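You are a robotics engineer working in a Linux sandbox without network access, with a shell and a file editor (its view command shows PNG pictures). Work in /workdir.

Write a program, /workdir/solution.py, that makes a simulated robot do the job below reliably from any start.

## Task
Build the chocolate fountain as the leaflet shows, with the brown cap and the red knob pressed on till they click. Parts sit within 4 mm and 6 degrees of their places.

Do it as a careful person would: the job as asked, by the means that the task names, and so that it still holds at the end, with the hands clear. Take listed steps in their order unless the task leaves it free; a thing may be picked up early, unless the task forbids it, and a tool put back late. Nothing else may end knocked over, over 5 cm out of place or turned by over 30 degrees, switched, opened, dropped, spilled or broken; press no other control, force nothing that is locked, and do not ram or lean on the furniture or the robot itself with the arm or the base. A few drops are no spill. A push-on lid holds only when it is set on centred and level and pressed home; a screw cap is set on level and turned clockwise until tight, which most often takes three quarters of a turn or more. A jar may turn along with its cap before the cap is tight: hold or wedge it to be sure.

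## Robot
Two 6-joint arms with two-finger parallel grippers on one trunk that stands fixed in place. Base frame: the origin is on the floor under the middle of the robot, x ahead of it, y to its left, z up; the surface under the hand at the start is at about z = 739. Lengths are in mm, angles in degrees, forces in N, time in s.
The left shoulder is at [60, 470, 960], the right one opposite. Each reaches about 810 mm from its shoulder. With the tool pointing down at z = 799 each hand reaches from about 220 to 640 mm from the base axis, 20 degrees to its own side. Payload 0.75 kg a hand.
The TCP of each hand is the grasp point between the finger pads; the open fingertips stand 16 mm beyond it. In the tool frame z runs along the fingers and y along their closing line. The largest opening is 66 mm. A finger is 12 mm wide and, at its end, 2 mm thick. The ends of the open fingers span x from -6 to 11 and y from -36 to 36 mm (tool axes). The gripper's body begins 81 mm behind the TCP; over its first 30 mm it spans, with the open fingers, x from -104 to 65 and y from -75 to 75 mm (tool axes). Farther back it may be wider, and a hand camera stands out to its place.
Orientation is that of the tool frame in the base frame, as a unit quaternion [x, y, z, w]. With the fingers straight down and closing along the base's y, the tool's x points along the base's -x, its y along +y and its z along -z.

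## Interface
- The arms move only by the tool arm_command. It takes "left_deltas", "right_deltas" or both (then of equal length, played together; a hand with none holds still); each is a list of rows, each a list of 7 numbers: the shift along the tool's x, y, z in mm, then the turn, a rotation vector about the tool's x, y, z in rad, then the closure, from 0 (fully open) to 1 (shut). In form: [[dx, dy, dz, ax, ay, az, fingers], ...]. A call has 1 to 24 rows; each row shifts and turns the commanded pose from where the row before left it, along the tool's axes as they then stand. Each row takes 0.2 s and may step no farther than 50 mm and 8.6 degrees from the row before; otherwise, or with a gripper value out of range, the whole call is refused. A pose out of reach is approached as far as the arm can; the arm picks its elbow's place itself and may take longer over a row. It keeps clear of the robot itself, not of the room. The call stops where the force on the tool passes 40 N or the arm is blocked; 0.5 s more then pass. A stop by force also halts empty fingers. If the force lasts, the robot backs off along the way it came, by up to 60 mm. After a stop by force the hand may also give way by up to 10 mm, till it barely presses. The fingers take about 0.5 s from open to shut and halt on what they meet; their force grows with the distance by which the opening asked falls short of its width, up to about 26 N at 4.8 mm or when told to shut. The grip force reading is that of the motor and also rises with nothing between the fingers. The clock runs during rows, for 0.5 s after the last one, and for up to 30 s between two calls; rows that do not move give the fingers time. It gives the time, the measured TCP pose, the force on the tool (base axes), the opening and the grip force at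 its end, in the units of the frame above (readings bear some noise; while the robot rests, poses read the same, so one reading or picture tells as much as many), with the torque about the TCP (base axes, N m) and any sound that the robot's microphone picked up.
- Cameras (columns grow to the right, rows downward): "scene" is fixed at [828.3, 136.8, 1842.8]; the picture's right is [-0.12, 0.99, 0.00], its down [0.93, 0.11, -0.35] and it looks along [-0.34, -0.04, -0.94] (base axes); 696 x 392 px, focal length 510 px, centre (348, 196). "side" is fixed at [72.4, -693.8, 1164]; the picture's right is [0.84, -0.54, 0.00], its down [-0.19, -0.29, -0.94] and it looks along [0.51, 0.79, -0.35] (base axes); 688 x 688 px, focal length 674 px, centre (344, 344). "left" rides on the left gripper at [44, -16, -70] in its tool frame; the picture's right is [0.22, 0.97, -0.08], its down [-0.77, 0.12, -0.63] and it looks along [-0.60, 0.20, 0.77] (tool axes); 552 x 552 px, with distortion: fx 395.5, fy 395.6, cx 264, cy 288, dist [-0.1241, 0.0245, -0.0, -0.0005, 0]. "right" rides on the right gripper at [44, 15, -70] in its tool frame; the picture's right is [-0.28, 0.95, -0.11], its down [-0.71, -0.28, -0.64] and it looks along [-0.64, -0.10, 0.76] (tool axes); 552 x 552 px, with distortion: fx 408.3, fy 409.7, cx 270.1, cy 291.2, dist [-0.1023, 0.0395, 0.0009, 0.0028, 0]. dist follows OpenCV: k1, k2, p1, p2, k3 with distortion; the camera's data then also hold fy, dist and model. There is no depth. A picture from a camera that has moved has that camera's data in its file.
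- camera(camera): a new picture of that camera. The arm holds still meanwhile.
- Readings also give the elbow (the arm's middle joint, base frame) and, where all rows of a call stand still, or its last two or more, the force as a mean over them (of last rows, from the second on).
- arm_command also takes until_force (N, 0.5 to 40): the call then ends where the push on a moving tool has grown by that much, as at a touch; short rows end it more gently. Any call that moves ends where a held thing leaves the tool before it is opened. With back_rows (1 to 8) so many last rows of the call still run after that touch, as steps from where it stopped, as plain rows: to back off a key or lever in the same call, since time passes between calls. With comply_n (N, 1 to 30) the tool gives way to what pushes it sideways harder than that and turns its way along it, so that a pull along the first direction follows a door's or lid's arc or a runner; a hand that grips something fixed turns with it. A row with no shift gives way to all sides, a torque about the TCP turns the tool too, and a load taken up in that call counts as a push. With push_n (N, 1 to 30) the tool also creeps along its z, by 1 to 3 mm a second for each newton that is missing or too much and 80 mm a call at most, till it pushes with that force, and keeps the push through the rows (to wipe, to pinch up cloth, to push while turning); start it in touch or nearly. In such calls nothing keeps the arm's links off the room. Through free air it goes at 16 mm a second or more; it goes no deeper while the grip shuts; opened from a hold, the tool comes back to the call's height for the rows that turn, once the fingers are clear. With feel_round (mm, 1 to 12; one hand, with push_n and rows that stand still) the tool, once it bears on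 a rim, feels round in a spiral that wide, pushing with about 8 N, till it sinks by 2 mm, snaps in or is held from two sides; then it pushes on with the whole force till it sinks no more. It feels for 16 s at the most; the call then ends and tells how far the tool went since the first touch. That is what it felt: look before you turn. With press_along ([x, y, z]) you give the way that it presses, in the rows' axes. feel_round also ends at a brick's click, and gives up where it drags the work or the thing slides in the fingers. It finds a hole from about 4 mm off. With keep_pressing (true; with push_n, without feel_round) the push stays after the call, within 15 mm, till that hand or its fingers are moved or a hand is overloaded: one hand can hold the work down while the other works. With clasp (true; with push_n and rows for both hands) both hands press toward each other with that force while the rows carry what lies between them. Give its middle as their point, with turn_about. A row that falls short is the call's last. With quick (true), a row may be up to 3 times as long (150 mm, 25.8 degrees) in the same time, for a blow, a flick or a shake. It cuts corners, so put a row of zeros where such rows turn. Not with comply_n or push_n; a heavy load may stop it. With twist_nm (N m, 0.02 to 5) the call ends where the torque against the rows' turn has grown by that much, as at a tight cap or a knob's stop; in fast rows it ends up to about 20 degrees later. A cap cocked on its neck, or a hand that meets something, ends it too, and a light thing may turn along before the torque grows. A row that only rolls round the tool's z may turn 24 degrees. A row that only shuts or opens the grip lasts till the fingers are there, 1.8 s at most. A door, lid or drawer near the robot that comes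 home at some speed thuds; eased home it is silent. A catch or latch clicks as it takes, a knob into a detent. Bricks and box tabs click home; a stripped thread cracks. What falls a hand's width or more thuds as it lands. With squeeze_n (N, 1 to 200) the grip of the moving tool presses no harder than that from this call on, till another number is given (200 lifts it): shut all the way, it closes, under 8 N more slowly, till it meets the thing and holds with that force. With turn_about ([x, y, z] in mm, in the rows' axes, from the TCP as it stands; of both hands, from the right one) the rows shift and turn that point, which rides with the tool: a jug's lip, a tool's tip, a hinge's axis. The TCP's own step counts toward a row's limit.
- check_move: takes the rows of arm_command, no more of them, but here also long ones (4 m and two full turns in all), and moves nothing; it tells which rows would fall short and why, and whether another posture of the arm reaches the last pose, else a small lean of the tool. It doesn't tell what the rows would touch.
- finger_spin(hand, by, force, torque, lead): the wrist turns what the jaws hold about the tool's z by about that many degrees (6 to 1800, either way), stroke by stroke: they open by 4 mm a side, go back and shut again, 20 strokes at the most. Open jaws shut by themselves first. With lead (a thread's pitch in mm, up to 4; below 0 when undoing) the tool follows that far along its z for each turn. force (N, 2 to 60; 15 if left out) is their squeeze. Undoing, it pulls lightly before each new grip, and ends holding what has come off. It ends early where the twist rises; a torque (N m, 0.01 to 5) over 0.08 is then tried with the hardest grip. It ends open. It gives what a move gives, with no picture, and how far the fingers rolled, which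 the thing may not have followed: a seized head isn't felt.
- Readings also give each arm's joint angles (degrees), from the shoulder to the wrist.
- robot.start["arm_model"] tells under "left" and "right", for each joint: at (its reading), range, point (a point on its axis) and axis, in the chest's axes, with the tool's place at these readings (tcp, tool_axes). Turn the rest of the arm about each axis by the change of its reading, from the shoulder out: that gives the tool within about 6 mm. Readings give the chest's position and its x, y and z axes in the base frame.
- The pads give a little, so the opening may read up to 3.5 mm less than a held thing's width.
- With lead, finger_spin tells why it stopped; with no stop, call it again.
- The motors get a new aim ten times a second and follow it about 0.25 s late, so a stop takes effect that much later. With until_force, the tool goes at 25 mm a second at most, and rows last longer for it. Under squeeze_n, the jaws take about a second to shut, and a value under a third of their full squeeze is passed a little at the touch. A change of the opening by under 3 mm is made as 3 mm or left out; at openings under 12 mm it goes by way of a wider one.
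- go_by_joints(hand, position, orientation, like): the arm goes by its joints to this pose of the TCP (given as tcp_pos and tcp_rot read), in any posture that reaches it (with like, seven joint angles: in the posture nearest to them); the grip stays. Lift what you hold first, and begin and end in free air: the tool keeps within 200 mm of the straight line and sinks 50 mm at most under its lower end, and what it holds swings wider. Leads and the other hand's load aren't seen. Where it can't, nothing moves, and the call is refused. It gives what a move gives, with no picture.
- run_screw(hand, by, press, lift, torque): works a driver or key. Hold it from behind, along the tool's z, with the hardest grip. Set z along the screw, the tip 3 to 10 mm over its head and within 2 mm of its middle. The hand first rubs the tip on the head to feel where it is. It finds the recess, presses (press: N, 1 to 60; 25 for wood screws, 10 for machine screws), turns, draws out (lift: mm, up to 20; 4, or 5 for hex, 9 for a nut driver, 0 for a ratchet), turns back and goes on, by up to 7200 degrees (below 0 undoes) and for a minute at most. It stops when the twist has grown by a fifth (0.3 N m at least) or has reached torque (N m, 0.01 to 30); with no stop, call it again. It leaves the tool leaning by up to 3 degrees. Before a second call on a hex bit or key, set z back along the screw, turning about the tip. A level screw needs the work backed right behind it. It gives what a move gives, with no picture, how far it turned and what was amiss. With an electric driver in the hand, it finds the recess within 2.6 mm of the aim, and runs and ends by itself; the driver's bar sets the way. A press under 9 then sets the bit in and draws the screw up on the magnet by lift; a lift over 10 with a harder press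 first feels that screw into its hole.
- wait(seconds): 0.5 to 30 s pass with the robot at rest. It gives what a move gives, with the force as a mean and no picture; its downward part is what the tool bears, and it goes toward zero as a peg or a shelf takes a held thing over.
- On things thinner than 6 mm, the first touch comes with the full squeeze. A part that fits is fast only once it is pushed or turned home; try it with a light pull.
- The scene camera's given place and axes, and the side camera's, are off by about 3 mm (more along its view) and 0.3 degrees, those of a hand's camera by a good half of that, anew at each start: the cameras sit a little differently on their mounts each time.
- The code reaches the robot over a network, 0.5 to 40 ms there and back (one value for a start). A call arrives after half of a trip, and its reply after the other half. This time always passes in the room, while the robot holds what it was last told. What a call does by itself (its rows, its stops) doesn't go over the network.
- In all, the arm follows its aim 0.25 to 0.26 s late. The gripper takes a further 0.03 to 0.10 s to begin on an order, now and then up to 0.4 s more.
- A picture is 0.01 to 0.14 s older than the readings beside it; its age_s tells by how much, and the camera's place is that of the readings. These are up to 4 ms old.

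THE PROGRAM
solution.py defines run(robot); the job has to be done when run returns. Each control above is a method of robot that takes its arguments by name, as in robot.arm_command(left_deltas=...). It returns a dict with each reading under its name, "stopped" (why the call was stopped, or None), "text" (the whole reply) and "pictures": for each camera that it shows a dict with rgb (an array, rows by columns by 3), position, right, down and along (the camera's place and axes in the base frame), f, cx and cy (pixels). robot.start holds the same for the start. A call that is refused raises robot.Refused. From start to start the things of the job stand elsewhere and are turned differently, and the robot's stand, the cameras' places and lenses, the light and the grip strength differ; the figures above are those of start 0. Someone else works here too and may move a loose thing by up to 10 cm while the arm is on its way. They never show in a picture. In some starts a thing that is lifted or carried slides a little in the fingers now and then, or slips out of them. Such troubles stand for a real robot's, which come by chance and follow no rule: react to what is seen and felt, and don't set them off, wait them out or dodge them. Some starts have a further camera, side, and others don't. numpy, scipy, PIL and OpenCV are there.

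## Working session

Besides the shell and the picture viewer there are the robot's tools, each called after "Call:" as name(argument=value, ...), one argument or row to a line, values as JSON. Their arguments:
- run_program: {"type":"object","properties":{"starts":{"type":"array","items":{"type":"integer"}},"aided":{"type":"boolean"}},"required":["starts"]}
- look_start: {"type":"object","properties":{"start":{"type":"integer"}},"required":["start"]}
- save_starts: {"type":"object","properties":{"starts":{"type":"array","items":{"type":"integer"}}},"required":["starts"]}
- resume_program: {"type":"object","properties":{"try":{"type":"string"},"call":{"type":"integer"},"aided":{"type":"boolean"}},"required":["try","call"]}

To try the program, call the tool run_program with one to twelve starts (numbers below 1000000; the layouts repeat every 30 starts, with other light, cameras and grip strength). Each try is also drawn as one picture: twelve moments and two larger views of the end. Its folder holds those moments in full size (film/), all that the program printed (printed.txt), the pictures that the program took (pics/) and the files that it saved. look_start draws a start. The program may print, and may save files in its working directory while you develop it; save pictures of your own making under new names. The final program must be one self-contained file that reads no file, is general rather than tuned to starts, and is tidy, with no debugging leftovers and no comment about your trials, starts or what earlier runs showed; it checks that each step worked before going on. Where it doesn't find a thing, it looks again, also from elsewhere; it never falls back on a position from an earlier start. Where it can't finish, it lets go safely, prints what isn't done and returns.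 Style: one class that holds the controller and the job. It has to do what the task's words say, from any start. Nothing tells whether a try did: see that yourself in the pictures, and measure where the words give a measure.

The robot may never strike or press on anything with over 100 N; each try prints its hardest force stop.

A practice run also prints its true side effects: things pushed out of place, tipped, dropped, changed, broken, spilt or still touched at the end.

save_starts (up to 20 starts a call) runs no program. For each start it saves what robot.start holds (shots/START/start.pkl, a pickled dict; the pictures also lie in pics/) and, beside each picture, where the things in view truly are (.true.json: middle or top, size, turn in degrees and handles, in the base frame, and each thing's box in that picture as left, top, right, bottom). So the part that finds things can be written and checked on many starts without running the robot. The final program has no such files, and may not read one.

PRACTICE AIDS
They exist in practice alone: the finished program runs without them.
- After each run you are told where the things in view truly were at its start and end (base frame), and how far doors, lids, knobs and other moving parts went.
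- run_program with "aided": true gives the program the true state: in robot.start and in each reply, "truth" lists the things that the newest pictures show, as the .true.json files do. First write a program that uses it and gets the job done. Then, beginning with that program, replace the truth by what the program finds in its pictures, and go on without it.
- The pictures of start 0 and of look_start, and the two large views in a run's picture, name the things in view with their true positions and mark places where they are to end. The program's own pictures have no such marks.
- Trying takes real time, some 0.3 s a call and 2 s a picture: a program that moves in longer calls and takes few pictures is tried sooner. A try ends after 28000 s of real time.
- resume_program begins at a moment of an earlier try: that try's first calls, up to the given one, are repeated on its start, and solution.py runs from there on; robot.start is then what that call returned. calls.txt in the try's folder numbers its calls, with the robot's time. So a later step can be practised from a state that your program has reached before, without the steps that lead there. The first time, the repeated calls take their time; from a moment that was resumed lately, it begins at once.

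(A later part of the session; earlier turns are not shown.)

Call:
run_program(
  starts=[2,5],
  aided=true,
)

```text
start 2: the program ran to its end; ended at 384 s after 286 calls; force stops 0; side effects: fo tube is still touched; picture: runs/019_start2/film.png
truly, at the start (base frame, mm): fountain base middle [463.0, -12.0, 788.0], turned -180.0 degrees; fountain basin middle [417.0, 218.0, 761.0], turned -169.0 degrees; shaft seal middle [278.0, 436.0, 749.0], turned 39.0 degrees; tower tube middle [573.0, 245.0, 809.0], turned 10.0 degrees; long spacer middle [409.0, 426.0, 761.0], turned -147.0 degrees; large tier middle [456.0, -260.0, 758.0], turned -110.0 degrees; short spacer middle [588.0, 442.0, 756.0], turned -38.0 degrees; medium tier middle [391.0, -410.0, 758.0], turned 159.0 degrees; short spacer middle [665.0, 243.0, 756.0], turned -117.0 degrees; small tier middle [667.0, -382.0, 758.0], turned -42.0 degrees; tower crown middle [690.0, -492.0, 757.0], turned 53.0 degrees; white auger middle [559.0, 159.0, 834.0], turned 103.0 degrees; auger guide middle [290.0, -114.0, 759.0], turned -15.0 degrees; skewer cup middle [597.0, -217.0, 778.0], turned 22.0 degrees; auger cap middle [315.0, 9.0, 754.0], turned -1.0 degrees; switch knob middle [309.0, -172.0, 752.0], turned 27.0 degrees
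truly, at the end (base frame, mm): fountain base middle [463.0, -12.0, 788.0], turned -180.0 degrees; fountain basin middle [509.0, -12.0, 822.0], turned 115.0 degrees; shaft seal middle [508.0, -12.0, 829.0], turned 118.0 degrees; tower tube middle [510.0, -5.0, 920.0], turned 13.0 degrees; long spacer middle [409.0, 426.0, 761.0], turned -147.0 degrees; large tier middle [456.0, -260.0, 758.0], turned -110.0 degrees; short spacer middle [588.0, 442.0, 756.0], turned -38.0 degrees; medium tier middle [391.0, -410.0, 758.0], turned 159.0 degrees; short spacer middle [665.0, 243.0, 756.0], turned -117.0 degrees; small tier middle [667.0, -382.0, 758.0], turned -42.0 degrees; tower crown middle [690.0, -492.0, 757.0], turned 53.0 degrees; white auger middle [559.0, 159.0, 834.0], turned 103.0 degrees; auger guide middle [290.0, -114.0, 759.0], turned -15.0 degrees; skewer cup middle [597.0, -217.0, 778.0], turned 22.0 degrees; auger cap middle [315.0, 9.0, 754.0], turned -1.0 degrees; switch knob middle [309.0, -172.0, 752.0], turned 27.0 degrees
job.Stuck: it is blocked

start 5: the program ran to its end; ended at 422 s after 324 calls; force stops 0; side effects: fo tube is still touched; picture: runs/019_start5/film.png
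truly, at the start (base frame, mm): fountain base middle [460.0, -32.0, 778.0], turned -80.0 degrees; fountain basin middle [385.0, 193.0, 751.0], turned -75.0 degrees; shaft seal middle [343.0, 382.0, 739.0], turned -23.0 degrees; tower tube middle [575.0, 191.0, 800.0], turned -140.0 degrees; long spacer middle [663.0, -337.0, 751.0], turned -166.0 degrees; large tier middle [357.0, -277.0, 748.0], turned 149.0 degrees; short spacer middle [406.0, 335.0, 746.0], turned -99.0 degrees; medium tier middle [445.0, -416.0, 748.0], turned -177.0 degrees; short spacer middle [476.0, 441.0, 746.0], turned 42.0 degrees; small tier middle [475.0, -240.0, 748.0], turned 121.0 degrees; tower crown middle [617.0, 316.0, 747.0], turned -25.0 degrees; white auger middle [732.0, 416.0, 824.0], turned 39.0 degrees; auger guide middle [332.0, 9.0, 749.0], turned 0.0 degrees; skewer cup middle [499.0, -325.0, 768.0], turned -40.0 degrees; auger cap middle [574.0, -51.0, 744.0], turned -82.0 degrees; switch knob middle [320.0, -149.0, 743.0], turned 166.0 degrees
truly, at the end (base frame, mm): fountain base middle [460.0, -32.0, 778.0], turned -80.0 degrees; fountain basin middle [453.0, 13.0, 812.0], turned -121.0 degrees; shaft seal middle [452.0, 13.0, 816.0], turned 32.0 degrees; tower tube middle [452.0, 12.0, 911.0], turned -168.0 degrees; long spacer middle [663.0, -337.0, 751.0], turned -166.0 degrees; large tier middle [357.0, -277.0, 748.0], turned 149.0 degrees; short spacer middle [406.0, 335.0, 746.0], turned -99.0 degrees; medium tier middle [445.0, -416.0, 748.0], turned -177.0 degrees; short spacer middle [476.0, 441.0, 746.0], turned 42.0 degrees; small tier middle [475.0, -240.0, 748.0], turned 121.0 degrees; tower crown middle [617.0, 316.0, 747.0], turned -25.0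 degrees; white auger middle [732.0, 416.0, 824.0], turned 39.0 degrees; auger guide middle [332.0, 9.0, 749.0], turned 0.0 degrees; skewer cup middle [499.0, -325.0, 768.0], turned -40.0 degrees; auger cap middle [574.0, -51.0, 744.0], turned -82.0 degrees; switch knob middle [320.0, -149.0, 743.0], turned 166.0 degrees
job.Stuck: it is blocked
```

```bash
cd /workdir; ls; ls dev src runs; wc src/*; cat src/a_head.py
```

```text
dev
pics
runs
shots
solution.py
src
start0
tmp
dev:
__pycache__
boxfit.py
fing.py
fr.py
geo.py
geo2.py
grip1.py
job.py
kin1.py
lg.py
lib0.py
mk.sh
off.py
plot.py
reach.py
refit.py
sheet.py
sol_wrap.py
t1.py
t10.py
t11.py
t12.py
t13.py
t14.py
t15.py
t16.py
t17.py
t2.py
t3.py
t4.py
t5.py
t6.py
t7.py
t8.py
t9.py
vis0.py
wrap.py

runs:
003_start2
004_start0
005_start3
006_start3
007_start3
008_start3
008_start4
009_start3
010_start0
010_start1
010_start12
010_start16
010_start2
010_start21
010_start26
010_start28
010_start5
010_start9
011_start2
011_start5
012_start2
012_start5
013_start2
014_start2
015_start2
016_start2
016_start5
017_start5
018_start2
018_start5
019_start2
019_start5

src:
a_head.py
b_see.py
c_find.py
d_plan.py
e_move.py
f_job.py
  244  1517 11025 src/a_head.py
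  465  2761 24862 src/b_see.py
  249  1477 14321 src/c_find.py
  232  1787 14309 src/d_plan.py
  113   743  6331 src/e_move.py
  193  1077  9667 src/f_job.py
 1496  9362 80515 total
"""Builds the chocolate fountain with two arms.

The hand cameras find the parts by their outlines. One Kalman filter holds the
poses of all things together with the errors of the arms' readings, and every
picture refines it. Lengths are in mm, angles in degrees, poses are 4 x 4
matrices and twists are (shift, rotation vector in rad).
"""
from contextlib import suppress
from itertools import combinations, product
from types import SimpleNamespace as Record

import cv2
import numpy as np
from numpy.linalg import inv, norm
from scipy.spatial import ConvexHull
from scipy.spatial.transform import Rotation

X, Y, Z = 0, 1, 2
DEG = np.pi / 180


def shift(x=0.0, y=0.0, z=0.0):
    """Pose(s) of a translation."""
    step = np.stack(np.broadcast_arrays(x, y, z), -1)
    pose = np.tile(np.eye(4), step.shape[:-1] + (1, 1))
    pose[..., :3, 3] = step
    return pose


def turn(axis, angle):
    """Pose(s) of a rotation about a coordinate axis."""
    angle = np.asarray(angle) * DEG
    i, j = (axis + 1) % 3, (axis + 2) % 3
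    pose = np.tile(np.eye(4), angle.shape + (1, 1))
    pose[..., i, i] = pose[..., j, j] = np.cos(angle)
    pose[..., j, i] = np.sin(angle)
    pose[..., i, j] = -np.sin(angle)
    return pose


def from_twist(twist):
    pose = shift(*twist[:3])
    pose[:3, :3] = cv2.Rodrigues(np.array(twist[3:6], float))[0]
    return pose


def to_twist(pose):
    return np.r_[pose[:3, 3], Rotation.from_matrix(pose[:3, :3]).as_rotvec()]


def adjoint(pose):
    """Matrix that takes a twist from the pose's own axes to the outer ones."""
    matrix = np.zeros((6, 6))
    matrix[:3, :3] = matrix[3:, 3:] = pose[:3, :3]
    matrix[:3, 3:] = np.cross(pose[:3, 3], pose[:3, :3].T).T
    return matrix


def moved(pose, points):
    return points @ np.swapaxes(pose[..., :3, :3], -1, -2) + pose[..., None, :3, 3]


def unit(vectors):
    return vectors / (norm(vectors, axis=-1, keepdims=True) + 1e-12)


def wrapped(angle):
    return (angle + 180) % 360 - 180


def lathe(*profile, at=(0, 0), solid=True, pitch=0):
    """A piece turned about z; its (r, z) profile runs outwards, up and inwards.

    One that isn't solid is a hole; one with a pitch is a screw's flight within that profile.
    """
    profile, at = np.array(profile, float), np.r_[at, 0.0]
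    (_, low), (radius, high) = profile.min(0), profile.max(0)
    return Record(profile=profile, at=at, solid=solid, pitch=pitch, field=None,
                  extent=at + [(-radius, -radius, low), (radius, radius, high)])


def ring(inner, outer, height):
    return lathe((inner, 0), (outer, 0), (outer, height), (inner, height), (inner, 0))


def tier(rim, low, high):
    return lathe((rim, 0), (low, 6.1), (high, 12.3), (23.55, 18.4), (23.55, 28), (19.6, 28),
                 (19.6, 14.4), (23.55, 14.4))


def convex(*corners):
    """A convex piece with its face planes and sharp edges."""
    hull = ConvexHull(np.array(corners, float))
    edges = [hull.points[np.delete(hull.simplices[i], k)]
             for (i, k), j in np.ndenumerate(hull.neighbors)
             if i < j and hull.equations[i, :3] @ hull.equations[j, :3] < 0.999]
    return Record(profile=None, planes=np.unique(hull.equations.round(6), axis=0),
                  edges=np.array(edges), faces=hull.points[hull.simplices], solid=True,
                  extent=np.array([hull.min_bound, hull.max_bound]))


def box(xs, ys, zs):
    return convex(*product(xs, ys, zs))


# The arms.
HANDS = ("left", "right")
OTHER = {"left": "right", "right": "left"}
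SIDE = {"left": 1, "right": -1}
SHOULDER = {hand: np.array([60.0, 470.0 * SIDE[hand], 960.0]) for hand in HANDS}
UPPER_ARM, FOREARM, WRIST_TO_TCP, ELBOW_OFFSET = 305.85, 300.0, 199.75, 11.23
JOINT_LOW = np.array([-170, -95, 28, -150, -100, -165])
JOINT_HIGH = np.array([170, 67, 160, 150, 121, 165])
FULL_GAP = 66.0
SAG = 7.0  # the tool comes to rest about this far under its command
PLAY = np.array([0.19, 0.52, 0.22, 0, 0, 0])  # friction holds a joint till its command is this far ahead
LEEWAY = np.r_[0.3, 0.3, 0.7, np.array([0.6, 0.6, 1.2]) * DEG]  # errors of a fine move that weigh alike
STANDOFF = 55.0  # from here an open hand goes straight in, and to here it backs off
HOVER = 22.0  # a part is brought this high over its host
BASIN_RIM = (77.5, 19.5)  # radius and lean of the wall where it is pinched

# The gripper in the tool frame; a finger's y counts outwards from its pad.
FINGER_SILHOUETTE = np.array([(-21.1, 4.87, -40), (-1.29, -0.34, 15.48), (8.62, -0.09, 15.72),
                              (8.11, 2.3, 15.84), (20.17, 24.05, -40)])
FINGER = [
    convex(*product((-2, 9.3), (0, 3), (16,)), (-26, 6, -52), (25, 4, -52), (-26, 28, -52), (24, 30, -52)),
    box((-32, 24), (7, 34), (-72, -43)),
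]
PALM = [
    box((-35, 17), (-80, 80), (-100, -72)),
    box((-35, 35), (-36, 36), (-200, -100)),
    convex(*product((-110, -60), (-25, 25), (-140, -92)), *product((-35,), (-25, 25), (-160, -120))),
]
CAMERA_BODY = box((-23, 23), (-23, 23), (-30, 2))
FOREARM_BODY = box((-34, 34), (-34, 34), (-240, 30))
ROBOT_SHELF = box((-200, 175), (-700, 700), (780, 905))

# How far the readings may be off: joints, arm base, camera mount, and a rest
# that changes with the posture.
JOINT_ERROR = np.array([0.8, 0.8, 0.8, 2.5, 2.5, 2.5]) * DEG
FOOT_ERROR = np.r_[4, 4, 4, np.array([0.4, 0.4, 0.1]) * DEG]
MOUNT_ERROR = np.r_[2, 2, 4, np.full(3, 0.2 * DEG)]
WOBBLE_ERROR = np.r_[np.full(3, 0.35), np.full(3, 0.1 * DEG)]
ARM_ERROR = np.r_[JOINT_ERROR, FOOT_ERROR, MOUNT_ERROR, WOBBLE_ERROR]
JOINTS, FOOT, MOUNT, WOBBLE = (
    {hand: slice(24 * i + k, 24 * i + k + 6) for i, hand in enumerate(HANDS)} for k in (0, 6, 12, 18))
TABLE, SCALE, FIRST_THING = 48, 49, 50

# The things at their nominal size, each standing on z = 0.
HUB, PIN, RECESS = (-45.86, 0.0), (81.35, -38.5), (81.33, 32.75)
SHAPES = {
    "base": [
        lathe((65.3, 22.35), (65.3, 57.2), (61.5, 61.3), (14.35, 61.3), (14.35, 85.8),
              (12.04, 88.5), (7.07, 88.5), (4.5, 78), (0, 78), at=HUB),
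        lathe((3.6, 22.35), (3.6, 30.9), (2.5, 32.2), (0, 32.2), at=PIN),
        lathe((21.55, 22.35), (21.54, 22.35), (21.54, 9.4), (0, 9.4), at=RECESS, solid=False),
        box((-118, 118), (-72.2, 72.2), (2, 22.35)),
    ],
    "basin": [lathe((15.13, 0), (56.3, 0), (75.2, 11.5), (82.6, 32.4), (79.7, 32.4), (72.7, 13.5),
                    (55.3, 3.1), (15.13, 3.1), (15.13, 0))],
    "seal": [ring(15.1, 24.06, 9.7)],
    "tube": [lathe((15, 0), (25.9, 0), (25.9, 4.8), (17.9, 4.8), (17.9, 131), (15, 131), (15, 0))],
    "long spacer": [ring(19, 23.5, 32.8)],
    "short spacer": [ring(19, 23.5, 24.05)],
    "large tier": [tier(63.3, 56.9, 51.1)],
    "medium tier": [tier(50.8, 45.6, 40.3)],
    "small tier": [tier(39.3, 35.1, 31.1)],
    "crown": [lathe((19.2, 0), (23.8, 0), (23.8, 9.9), (27.9, 25), (24.9, 25), (20.7, 9.9),
                    (19.2, 9.9), (19.2, 0))],
    "auger": [lathe((0, 0), (3.87, 0), (3.87, 168.6), (0, 168.6)),
              lathe((0, 14), (13.1, 14), (13.1, 121), (0, 121), pitch=18.0)],
    "guide": [lathe((4.5, 0), (12.8, 0), (12.8, 5.65), (17.5, 5.65), (17.5, 8.4), (9.1, 8.4),
                    (9.1, 28.9), (4.5, 28.9), (4.5, 0))],
    "cap": [lathe((4, 0), (10.45, 0), (10.45, 15.9), (6.75, 20.25), (0, 20.25))],
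    "cup": [lathe((0, 0), (20, 0), (20, 67.4), (17, 67.4), (17, 3), (0, 3))],
    "knob": [lathe((4, 0), (15.3, 0), (15.3, 14.5), (13.6, 16.45), (0, 16.45))],
    "block": [box((-33.7, 33.7), (-33.7, 33.7), (0, 57.1)),
              lathe((14.31, 57.1), (14.3, 57.1), (14.3, 6), (0, 6), solid=False)],
}


def looks(*circles, bright=(0.35, 9), red=(0, 1.35), yaws=(), centre=(0, 0), slides=(0,)):
    """What gives a thing away: its level circles (r, z), with slides squares, and its colour against the table's."""
    return Record(circles=circles, colour=np.array([bright, red]), yaws=yaws, centre=centre, slides=slides)


GRID_CORNER, GRID_SHAPE = np.array([150.0, -700.0]), (390, 740)  # the table in cells of 2 mm
LOOKS = {
    "base": looks((65.3, 57.2), (61.5, 61.3), (13, 87), yaws=range(0, 360, 5), centre=HUB),
    "basin": looks((82.6, 32.4), (79.7, 32.4), (15.13, 3.1)),
    "large tier": looks((63.3, 0), (23.55, 28), (19.6, 28)),
    "tube": looks((25.9, 4.8), (17.9, 131), (15, 131)),
    "cup": looks((20, 0), (20, 67.4), (17, 67.4)),
    "seal": looks((24.06, 9.7), (15.1, 9.7), (24.06, 0), red=(1.7, 9)),
    "knob": looks((15.3, 0), (15.3, 14.5), (13.6, 16.45), red=(1.7, 9)),
    "block": looks((33.7, 57.1), (33.7, 0), red=(1.05, 2), yaws=range(0, 90, 6), slides=range(-28, 29, 4)),
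    "medium tier": looks((50.8, 0), (23.55, 28), (19.6, 28)),
    "small tier": looks((39.3, 0), (23.55, 28), (19.6, 28)),
    "long spacer": looks((23.5, 32.8), (19, 32.8), (23.5, 0), bright=(0, 0.62)),
    "short spacer": looks((23.5, 24.05), (19, 24.05), (23.5, 0), bright=(0, 0.62)),
    "guide": looks((17.5, 8.4), (9.1, 28.9), (4.5, 28.9), bright=(0.95, 9)),
    "cap": looks((10.45, 0), (10.45, 15.9), (6.75, 20.25), bright=(0, 0.65), red=(1.2, 2.4)),
    "crown": looks((27.9, 25), (24.9, 25), (19.2, 9.9), (23.8, 0)),
}

# Where each hand looks over the table from: x, y on its own side, and the tool's outward tilt.
SURVEY = [(220, 330, 0), (220, 140, 0), (350, 130, 0), (470, 170, 12), (360, 320, 0),
          (500, 350, 12), (500, 530, 12), (370, 520, 0), (230, 510, 0)]
SURVEY_HEIGHT, PARKED = 1010.0, (260, 440, 0)


def step(kind, width, grip, seat, host="tube", mouth=131.0, lead=0.0, drop=0.0, at=HUB, pad=8.0, click=False):
    """One step of the leaflet.

    The part is taken where it is `width` wide, at its height `grip`, by the pads' point at tool
    z `pad`. Its height `lead` meets the `host` at that one's height `mouth`, and its foot ends at
    the base's point `at` and height `seat`. It may slide the last `drop` by itself.
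    """
    return Record(kind=kind, width=width, grip=grip, seat=seat, host=host, mouth=mouth, lead=lead,
                  drop=drop, at=at, pad=pad, click=click)


STEPS = [
    step("basin", 3, 24, 61.3, "base", 88.5, drop=3),
    step("seal", 48, 6, 64.4, "base", 88.5, drop=10, pad=12),
    step("tube", 35.8, 95, 74.1, "base", 88.5, pad=4),
    step("long spacer", 47, 25, 78.9, drop=50, pad=10),
    step("large tier", 47, 25, 97.3, lead=14.4, drop=35, pad=12),
    step("short spacer", 47, 15, 125.3, drop=20),
    step("medium tier", 47, 25, 135.0, lead=14.4, drop=10, pad=12),
    step("short spacer", 47, 15, 163.0, drop=10),
    step("small tier", 47, 25, 172.6, lead=14.4, drop=3, pad=12),
    step("crown", 52, 17, 200.6),
    step("auger", 7.7, 158, 77, lead=14, drop=20),
    step("guide", 18.2, 22, 199.5, "auger", 168.6, drop=28, pad=11),
    step("cap", 20.9, 12, 232, "auger", 168.6, drop=8, pad=11, click=True),
    step("cup", 40, 48, 9.4, "base", 22.35, drop=3, at=RECESS),
    step("knob", 30.6, 10, 22.6, "base", 32.2, at=PIN, pad=11, click=True),
]
STEP_OF = {entry.kind: entry for entry in STEPS}


class Stuck(Exception):
    """A move or a step can't be done as planned."""
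```

```bash
cd /workdir; cat src/e_move.py src/f_job.py
```

```text
    # -------------------------------------------------------------------- moving

    def commanded_joints(self, hand, poses):
        return self.invert(hand, poses, self.joints(hand)[3])

    def follow(self, hand, poses, **options):
        """Commands the poses, as the arm reads them, one a row. False if the arm was stopped."""
        rows, reached, last = [], [], self.command[hand]
        for pose in poses:
            twist = to_twist(inv(last) @ pose)
            count = int(max(norm(twist[:3]) / 49, norm(twist[3:]) / (8.4 * DEG))) + 1
            for target in [last @ from_twist(twist * (i + 1) / count) for i in range(count)]:
                rows.append([*to_twist(inv(last) @ target).tolist(), self.closure[hand]])
                reached.append(last := target)
        for change in np.diff(self.commanded_joints(hand, np.array([self.command[hand], *reached])), axis=0):
            self.play[hand] = np.clip(self.play[hand] + change, -PLAY, PLAY)
        for first in range(0, len(rows), 24):
            self.reading = self.robot.arm_command(**{hand + "_deltas": rows[first:first + 24]}, **options)
            self.clicks += "click" in self.reading["text"]
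            if self.reading["stopped"] or "out of reach" in self.reading["text"]:
                self.command[hand] = self.read_pose(hand)
                return False
            self.command[hand] = reached[first:first + 24][-1]
        return True

    def gap(self, hand):
        return self.reading[hand + "_finger_gap"]

    def set_gap(self, hand, gap, **options):
        self.closure[hand] = float(1 - gap / FULL_GAP)
        self.follow(hand, [self.command[hand]] * 2, **options)

    def travel(self, hand, goal, gap=None):
        """Takes the arm to the joint angles by a free way; empty fingers open to the gap meanwhile."""
        load = self.held(hand)
        if gap is not None:
            self.closure[hand] = float(1 - gap / FULL_GAP)
        for _ in range(3):
            path, along = self.route(hand, goal, max(self.gap(hand), gap or 0))
            shares = np.linspace(0, 1, int(along[-1] / (32 if load else 48)) + 3)[1:]
            eased = along[-1] * (shares - 0.6 * np.sin(2 * np.pi * shares) / (2 * np.pi))
            q = np.transpose([np.interp(eased, along, angles) for angles in path.T])
            done = self.follow(hand, shift(z=SAG) @ self.chain(hand, q)[-1])
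            self.check_hold(hand)
            miss = to_twist(inv(self.read_pose(hand)) @ self.chain(hand, goal)[-1])
            if norm(miss[:3]) < 30 and norm(miss[3:]) < 5 * DEG:
                return
            if done:
                self.command[hand] = self.read_pose(hand)
        raise Stuck(f"the {hand} hand doesn't get to its goal")

    def park(self, hand):
        goal = self.overhead(hand, *PARKED)
        if np.abs(goal - self.joints(hand)).max() > 4:
            self.travel(hand, goal, None if self.held(hand) else FULL_GAP)

    def jacobian(self, hand, point):
        """Shift of a point that rides with the tool, and the tool's rotation, for a degree of each joint."""
        return adjoint(shift(*-point)) @ self.tool_frame(hand)[1][:, JOINTS[hand]] * DEG

    def turn_joints(self, hand, changes):
        """Commands rows of changes of the joint angles, each counted from the present command."""
        return self.follow(hand, self.chain(hand, self.commanded_joints(hand, self.command[hand]) + changes)[-1])

    def lead(self, hand):
        """How far the joints' command is ahead of them."""
        return self.commanded_joints(hand, self.command[hand]) - self.joints(hand)

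    def relax(self, hand, lead):
        """Takes the push off the arm by going back to a lead that it had in free air."""
        play = self.play[hand]
        self.turn_joints(hand, np.linspace(0, lead - play - self.lead(hand), 4)[1:])
        self.play[hand] = 0 * play

    def nudge(self, hand, step, rotation, point, pace=10.0):
        """Shifts a point of the tool and turns the tool about it, in the base's axes. Gives the shift to expect.

        A big joint that turns round must first cross its play, so small amends are left to the wrist.
        """
        jacobian, wanted, options = self.jacobian(hand, point), np.r_[step, rotation] / LEEWAY, []
        for moving in product((0, 1), (0, 1), (0, 1), (1,), (1,), (1,)):
            free = jacobian * moving / LEEWAY[:, None]
            change = np.linalg.solve(free.T @ free + 0.005 * np.eye(6), free.T @ wanted)
            crossing = moving * (np.sign(change) * PLAY - self.play[hand])
            options.append((norm(free @ change - wanted) ** 2 + 6 * np.abs(crossing).sum(), change, crossing))
        _, change, crossing = min(options, key=lambda option: option[0])
        count = int(max(norm(step) / pace, np.abs(change).max() / 3) + np.abs(crossing).max()) + 1
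        self.turn_joints(hand, np.linspace(crossing, crossing + change, count + 1)[1:])
        return jacobian[:3] @ change

    def jiggle(self, hand, point, radius):
        """Leads a point of the tool to and fro in a level star, by the wrist alone."""
        sideways = self.jacobian(hand, point)[:2] * (0, 0, 0, 1, 1, 0)
        by_wrist = np.linalg.solve(sideways.T @ sideways + 0.3 * np.eye(6), sideways.T)
        star = np.pad(radius * turn(Z, 100 * radius + np.arange(7) * 154)[:, :2, X], ((1, 1), (0, 0)))
        legs = np.linspace(star[:-1], star[1:], int(radius) + 2, axis=1)[:, 1:]
        self.turn_joints(hand, legs.reshape(-1, 2) @ by_wrist.T)

    def error(self, hand, goal, point):
        """Shift and rotation that the tool's point still lacks to the goal pose, and where it is."""
        tool = self.tool(hand)
        here, there = moved(np.array([tool, goal]), np.array([point], float))[:, 0]
        return there - here, to_twist(goal @ inv(tool))[3:], here

    def reach(self, hand, goal, tolerance, tries=6, point=(3.5, 0, 12)):
        """Moves straight to a true pose nearby, working off what sag and friction leave."""
        for _ in range(tries):
            step, rotation, here = self.error(hand, goal, point)
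            if norm(step) < tolerance and norm(rotation) < max(1.0, tolerance / 2) * DEG:
                return True
            self.nudge(hand, step, rotation, here)
        return norm(self.error(hand, goal, point)[0]) < 2 * tolerance

    # ------------------------------------------------------------ handling parts

    def look(self, hand, *things):
        """Takes a picture and measures the things in it, after the base as a landmark."""
        base = self.thing("base")
        order = [base] + [thing for thing in things if thing is not base]
        matches = dict(zip(map(id, order), self.study(self.picture(hand), order)))
        return [matches[id(thing)] for thing in things]

    def check_hold(self, hand):
        """Raises Stuck if the fingers have lost the part."""
        part = self.held(hand)
        if part and self.gap(hand) < 0.6 * STEP_OF[part.kind].width - 2.5:
            self.attach(part, None, self.pose(part), (10, 10, 5, 0))
            raise Stuck("it is not between the fingers")

    def take(self, part, stance):
        hand = stance.hand
        self.park(OTHER[hand])
        grip = inv(self.pose(part)) @ stance.tool
        self.travel(hand, self.solve(hand, stance.tool @ shift(z=-STANDOFF), stance.roll), stance.gap)
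        for back, tolerance in ((22, 3.0), (6, 2.0)):
            self.loosen(part, (1, 0, 0, 0))
            match, = self.look(hand, part)
            if match and not match.good and back > 10:
                raise Stuck("it is not where it was")
            self.reach(hand, self.pose(part) @ grip @ shift(z=-back), tolerance, 2)
        self.reach(hand, self.pose(part) @ grip, 1.0)
        self.close_on(hand, part)
        self.look(hand, part)
        self.reach(hand, shift(z=stance.rise) @ self.tool(hand), 8, 2)
        self.check_hold(hand)
        self.slacken(part, 1, 3)
        self.look(hand, part)

    def slacken(self, part, slide, swing):
        """Allows for a held part's sliding and swinging between the pads."""
        to_part = adjoint(inv(part.local) @ shift(3.5, 0, 10))
        spread = np.r_[slide, slide / 4, slide, np.array([0.4, 1, 0.4]) * swing * DEG]
        if part.kind == "basin":
            spread[3] = swing * DEG
        if part.kind != "auger":
            to_part[5] = 0
        self.cov[part.slot, part.slot] += to_part @ np.diag(spread ** 2) @ to_part.T

    @staticmethod
    def grip_on(part):
        """The tool's pose in a held part's frame, that frame turned about its axis to face the tool's way."""
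        grip = inv(part.local)
        return turn(Z, np.arctan2(grip[X, Y], grip[Y, Y]) / DEG) @ grip

    def watch(self, hand, targets, across=None, other=None):
        """Brings the hand's camera to bear on the target points. False if it can't."""
        for q in self.viewpoints(hand, targets, across, other)[:4]:
            with suppress(Stuck):
                self.travel(hand, q, FULL_GAP)
                return True
        return False

    def aim(self, part, site, heading):
        """What the held part lacks sideways and in tilt, where its lead is, and its foot's height."""
        entry, seat, height = self.entry(site), self.seat(site), self.pose(part)[Z, 3]
        foot = entry + (seat - entry) * np.clip((entry[Z] - height) / max(entry[Z] - seat[Z], 60), 0, 1)
        goal = shift(*foot[:2], height) @ turn(Z, heading) @ self.grip_on(part)
        lead = moved(part.local, np.array([[0, 0, site.lead * self.scale]]))[0]
        return *self.error(part.carrier, goal, lead), height

    def sink(self, part, site, heading, height, stride, search=(), push=4.0):
        """Lowers the held part's foot to the height, steering it along the host's axis. False if it is blocked.

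        Once the command is `push` beyond where it bears on something, it jiggles by the radii in search.
        """
        hand, slack, search = part.carrier, 0.0, list(search)
        for _ in range(40):
            step, rotation, point, foot = self.aim(part, site, heading)
            if foot < height + 1:
                return True
            step *= np.clip(norm(step[:2]) / 3, 0.4, 0.9)
            step[Z] = -np.clip(foot - height, 2.4, stride) * (slack < push)
            if slack > push and not search:
                return False
            expected = self.nudge(hand, step, 0.5 * rotation, point, stride / 2.5)
            if slack > push:
                self.jiggle(hand, point, search.pop(0))
            self.check_hold(hand)
            slack = max(0.0, slack - expected[Z] - 1.2 * (foot - self.pose(part)[Z, 3]))
        return False

    def likeliest(self, thing, guesses, views):
        """Settles on the guess (carrier, pose, spread) that the views bear out best, and gives its score."""
        state, cov, poses = self.state, self.cov, [other.local for other in self.things]

        def try_out(guess):
            self.state, self.cov = state.copy(), cov.copy()
            for other, pose in zip(self.things, poses):
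                other.local = pose
            self.attach(thing, *guess)
            matches = [match for view in views for match in self.study(view, [thing]) if match]
            return sum(match.score * match.share for match in matches) / (0.05 + sum(match.share for match in matches))

        return try_out(max(guesses, key=try_out))

    def close_on(self, hand, part):
        pose = self.pose(part)
        self.set_gap(hand, 44.8 * self.scale if part.kind == "seal" else 0)
        self.attach(part, hand, pose, (6 if part.kind == "basin" else 1.5, 0.7, 1.5, 10 * (part.kind == "auger")))
        self.check_hold(hand)

    def release(self, part, site, gap, cameras):
        """Opens the fingers and sees where the part has come to rest. True if it sits in its place."""
        hand, base, seat = part.carrier, self.thing("base"), self.seat(site)
        pose, spin = self.pose(part), 20 * (part.kind == "auger")
        self.set_gap(hand, gap)
        home, way = shift(*seat) @ turn(Z, np.arctan2(pose[Y, X], pose[X, X]) / DEG), pose[Z, 3] - seat[Z]
        guesses = [(base, home, (1.2, 1.5, 1.5, spin)), (base, pose, (1.5, 2, 5, spin)),
                   (base, shift(z=way / 2) @ home, (1.2, 1 + way / 3, 4, spin))]
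        score = self.likeliest(part, guesses, [self.picture(camera) for camera in cameras])
        miss = to_twist(inv(home) @ self.pose(part))
        return abs(miss[Z]) < 2.5 and norm(miss[3:5]) < 4 * DEG

    def put(self, part, site):
        hand, observer = part.carrier, OTHER[part.carrier]
        host, clicks = self.thing(site.host), self.clicks
        stance, = self.put_stances(hand, part, self.grip_on(part)[None], site)
        if np.isinf(stance.cost):
            raise Stuck("it can't be set in as it is held")
        postures = self.solve(hand, np.array([shift(z=stance.rise - stance.drop) @ stance.tool, stance.tool,
                                              stance.tool @ shift(z=-STANDOFF)]), stance.roll)
        self.travel(hand, postures[0])
        self.slacken(part, 1, 2)
        self.look(hand, part, host)
        rim = turn(Z, np.arange(0, 360, 30))[:, :3, X] * min(part.radius + 2, 26)
        entry = self.entry(site)
        targets = np.vstack([rim + entry + (0, 0, z) for z in (-8, 0, 8)])
        across = entry - (self.tool(hand) @ self.mounts[hand])[:3, 3]
        cameras = [observer, hand] if self.watch(observer, targets, across, postures) else [hand]
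        end = self.seat(site)[Z] + stance.drop
        for attempt in range(4):
            for above in (13, 6):
                for camera in cameras:
                    self.look(camera, part, host)
                if above == 6 and part.height > 100:
                    self.watch(observer, targets, entry - (self.tool(observer) @ self.mounts[observer])[:3, 3], postures)
                    self.look(observer, part, host)
                self.sink(part, site, stance.heading, self.entry(site)[Z] + above, above / 2.5, push=8)
            for camera in cameras:
                self.look(camera, part, host)
            lead = self.lead(hand)
            done = self.sink(part, site, stance.heading, max(end, self.entry(site)[Z] - 7), 2.5, (1.5, 2.5, 3.5))
            self.slacken(part, 0.5, 2)
            if site.host != "base":
                self.loosen(host, (0.2, 0, 0.5, 0))
            for camera in cameras:
                self.look(camera, part, host)
            if done:
                break
            self.relax(hand, lead)
            self.reach(hand, shift(z=22) @ self.tool(hand), 4)
        else:
            raise Stuck("it is blocked")
        for attempt in range(4):
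            self.sink(part, site, stance.heading, end - 3 * (stance.drop == 0), 6, (1.5, 2.0))
            if site.click:
                for _ in range(12):
                    if self.clicks > clicks:
                        break
                    step, rotation, point, foot = self.aim(part, site, stance.heading)
                    self.nudge(hand, (*0.7 * step[:2], -3), 0.5 * rotation, point, 1.5)
            self.relax(hand, lead)
            height = self.pose(part)[Z, 3]
            if self.release(part, site, stance.gap, cameras) or attempt == 3 or site.click:
                break
            self.reach(hand, shift(z=self.pose(part)[Z, 3] - height) @ self.tool(hand), 1.5)
            self.close_on(hand, part)
            self.look(hand, part)
        self.reach(hand, self.tool(hand) @ shift(z=-STANDOFF), 10, 2)
        if site.host != "base":
            self.loosen(host, (0.3, 0, 0.3, 0))
        self.loosen(part, (0.5, 1, 1, 0))
        for camera in cameras:
            self.look(camera, part, host)

    def run(self):
        self.survey()
        for part, entry in zip(self.parts, STEPS):
            stance, site = self.plan(part, entry)
            self.take(part, stance)
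            self.put(part, site)


def run(robot):
    FountainJob(robot).run()
```

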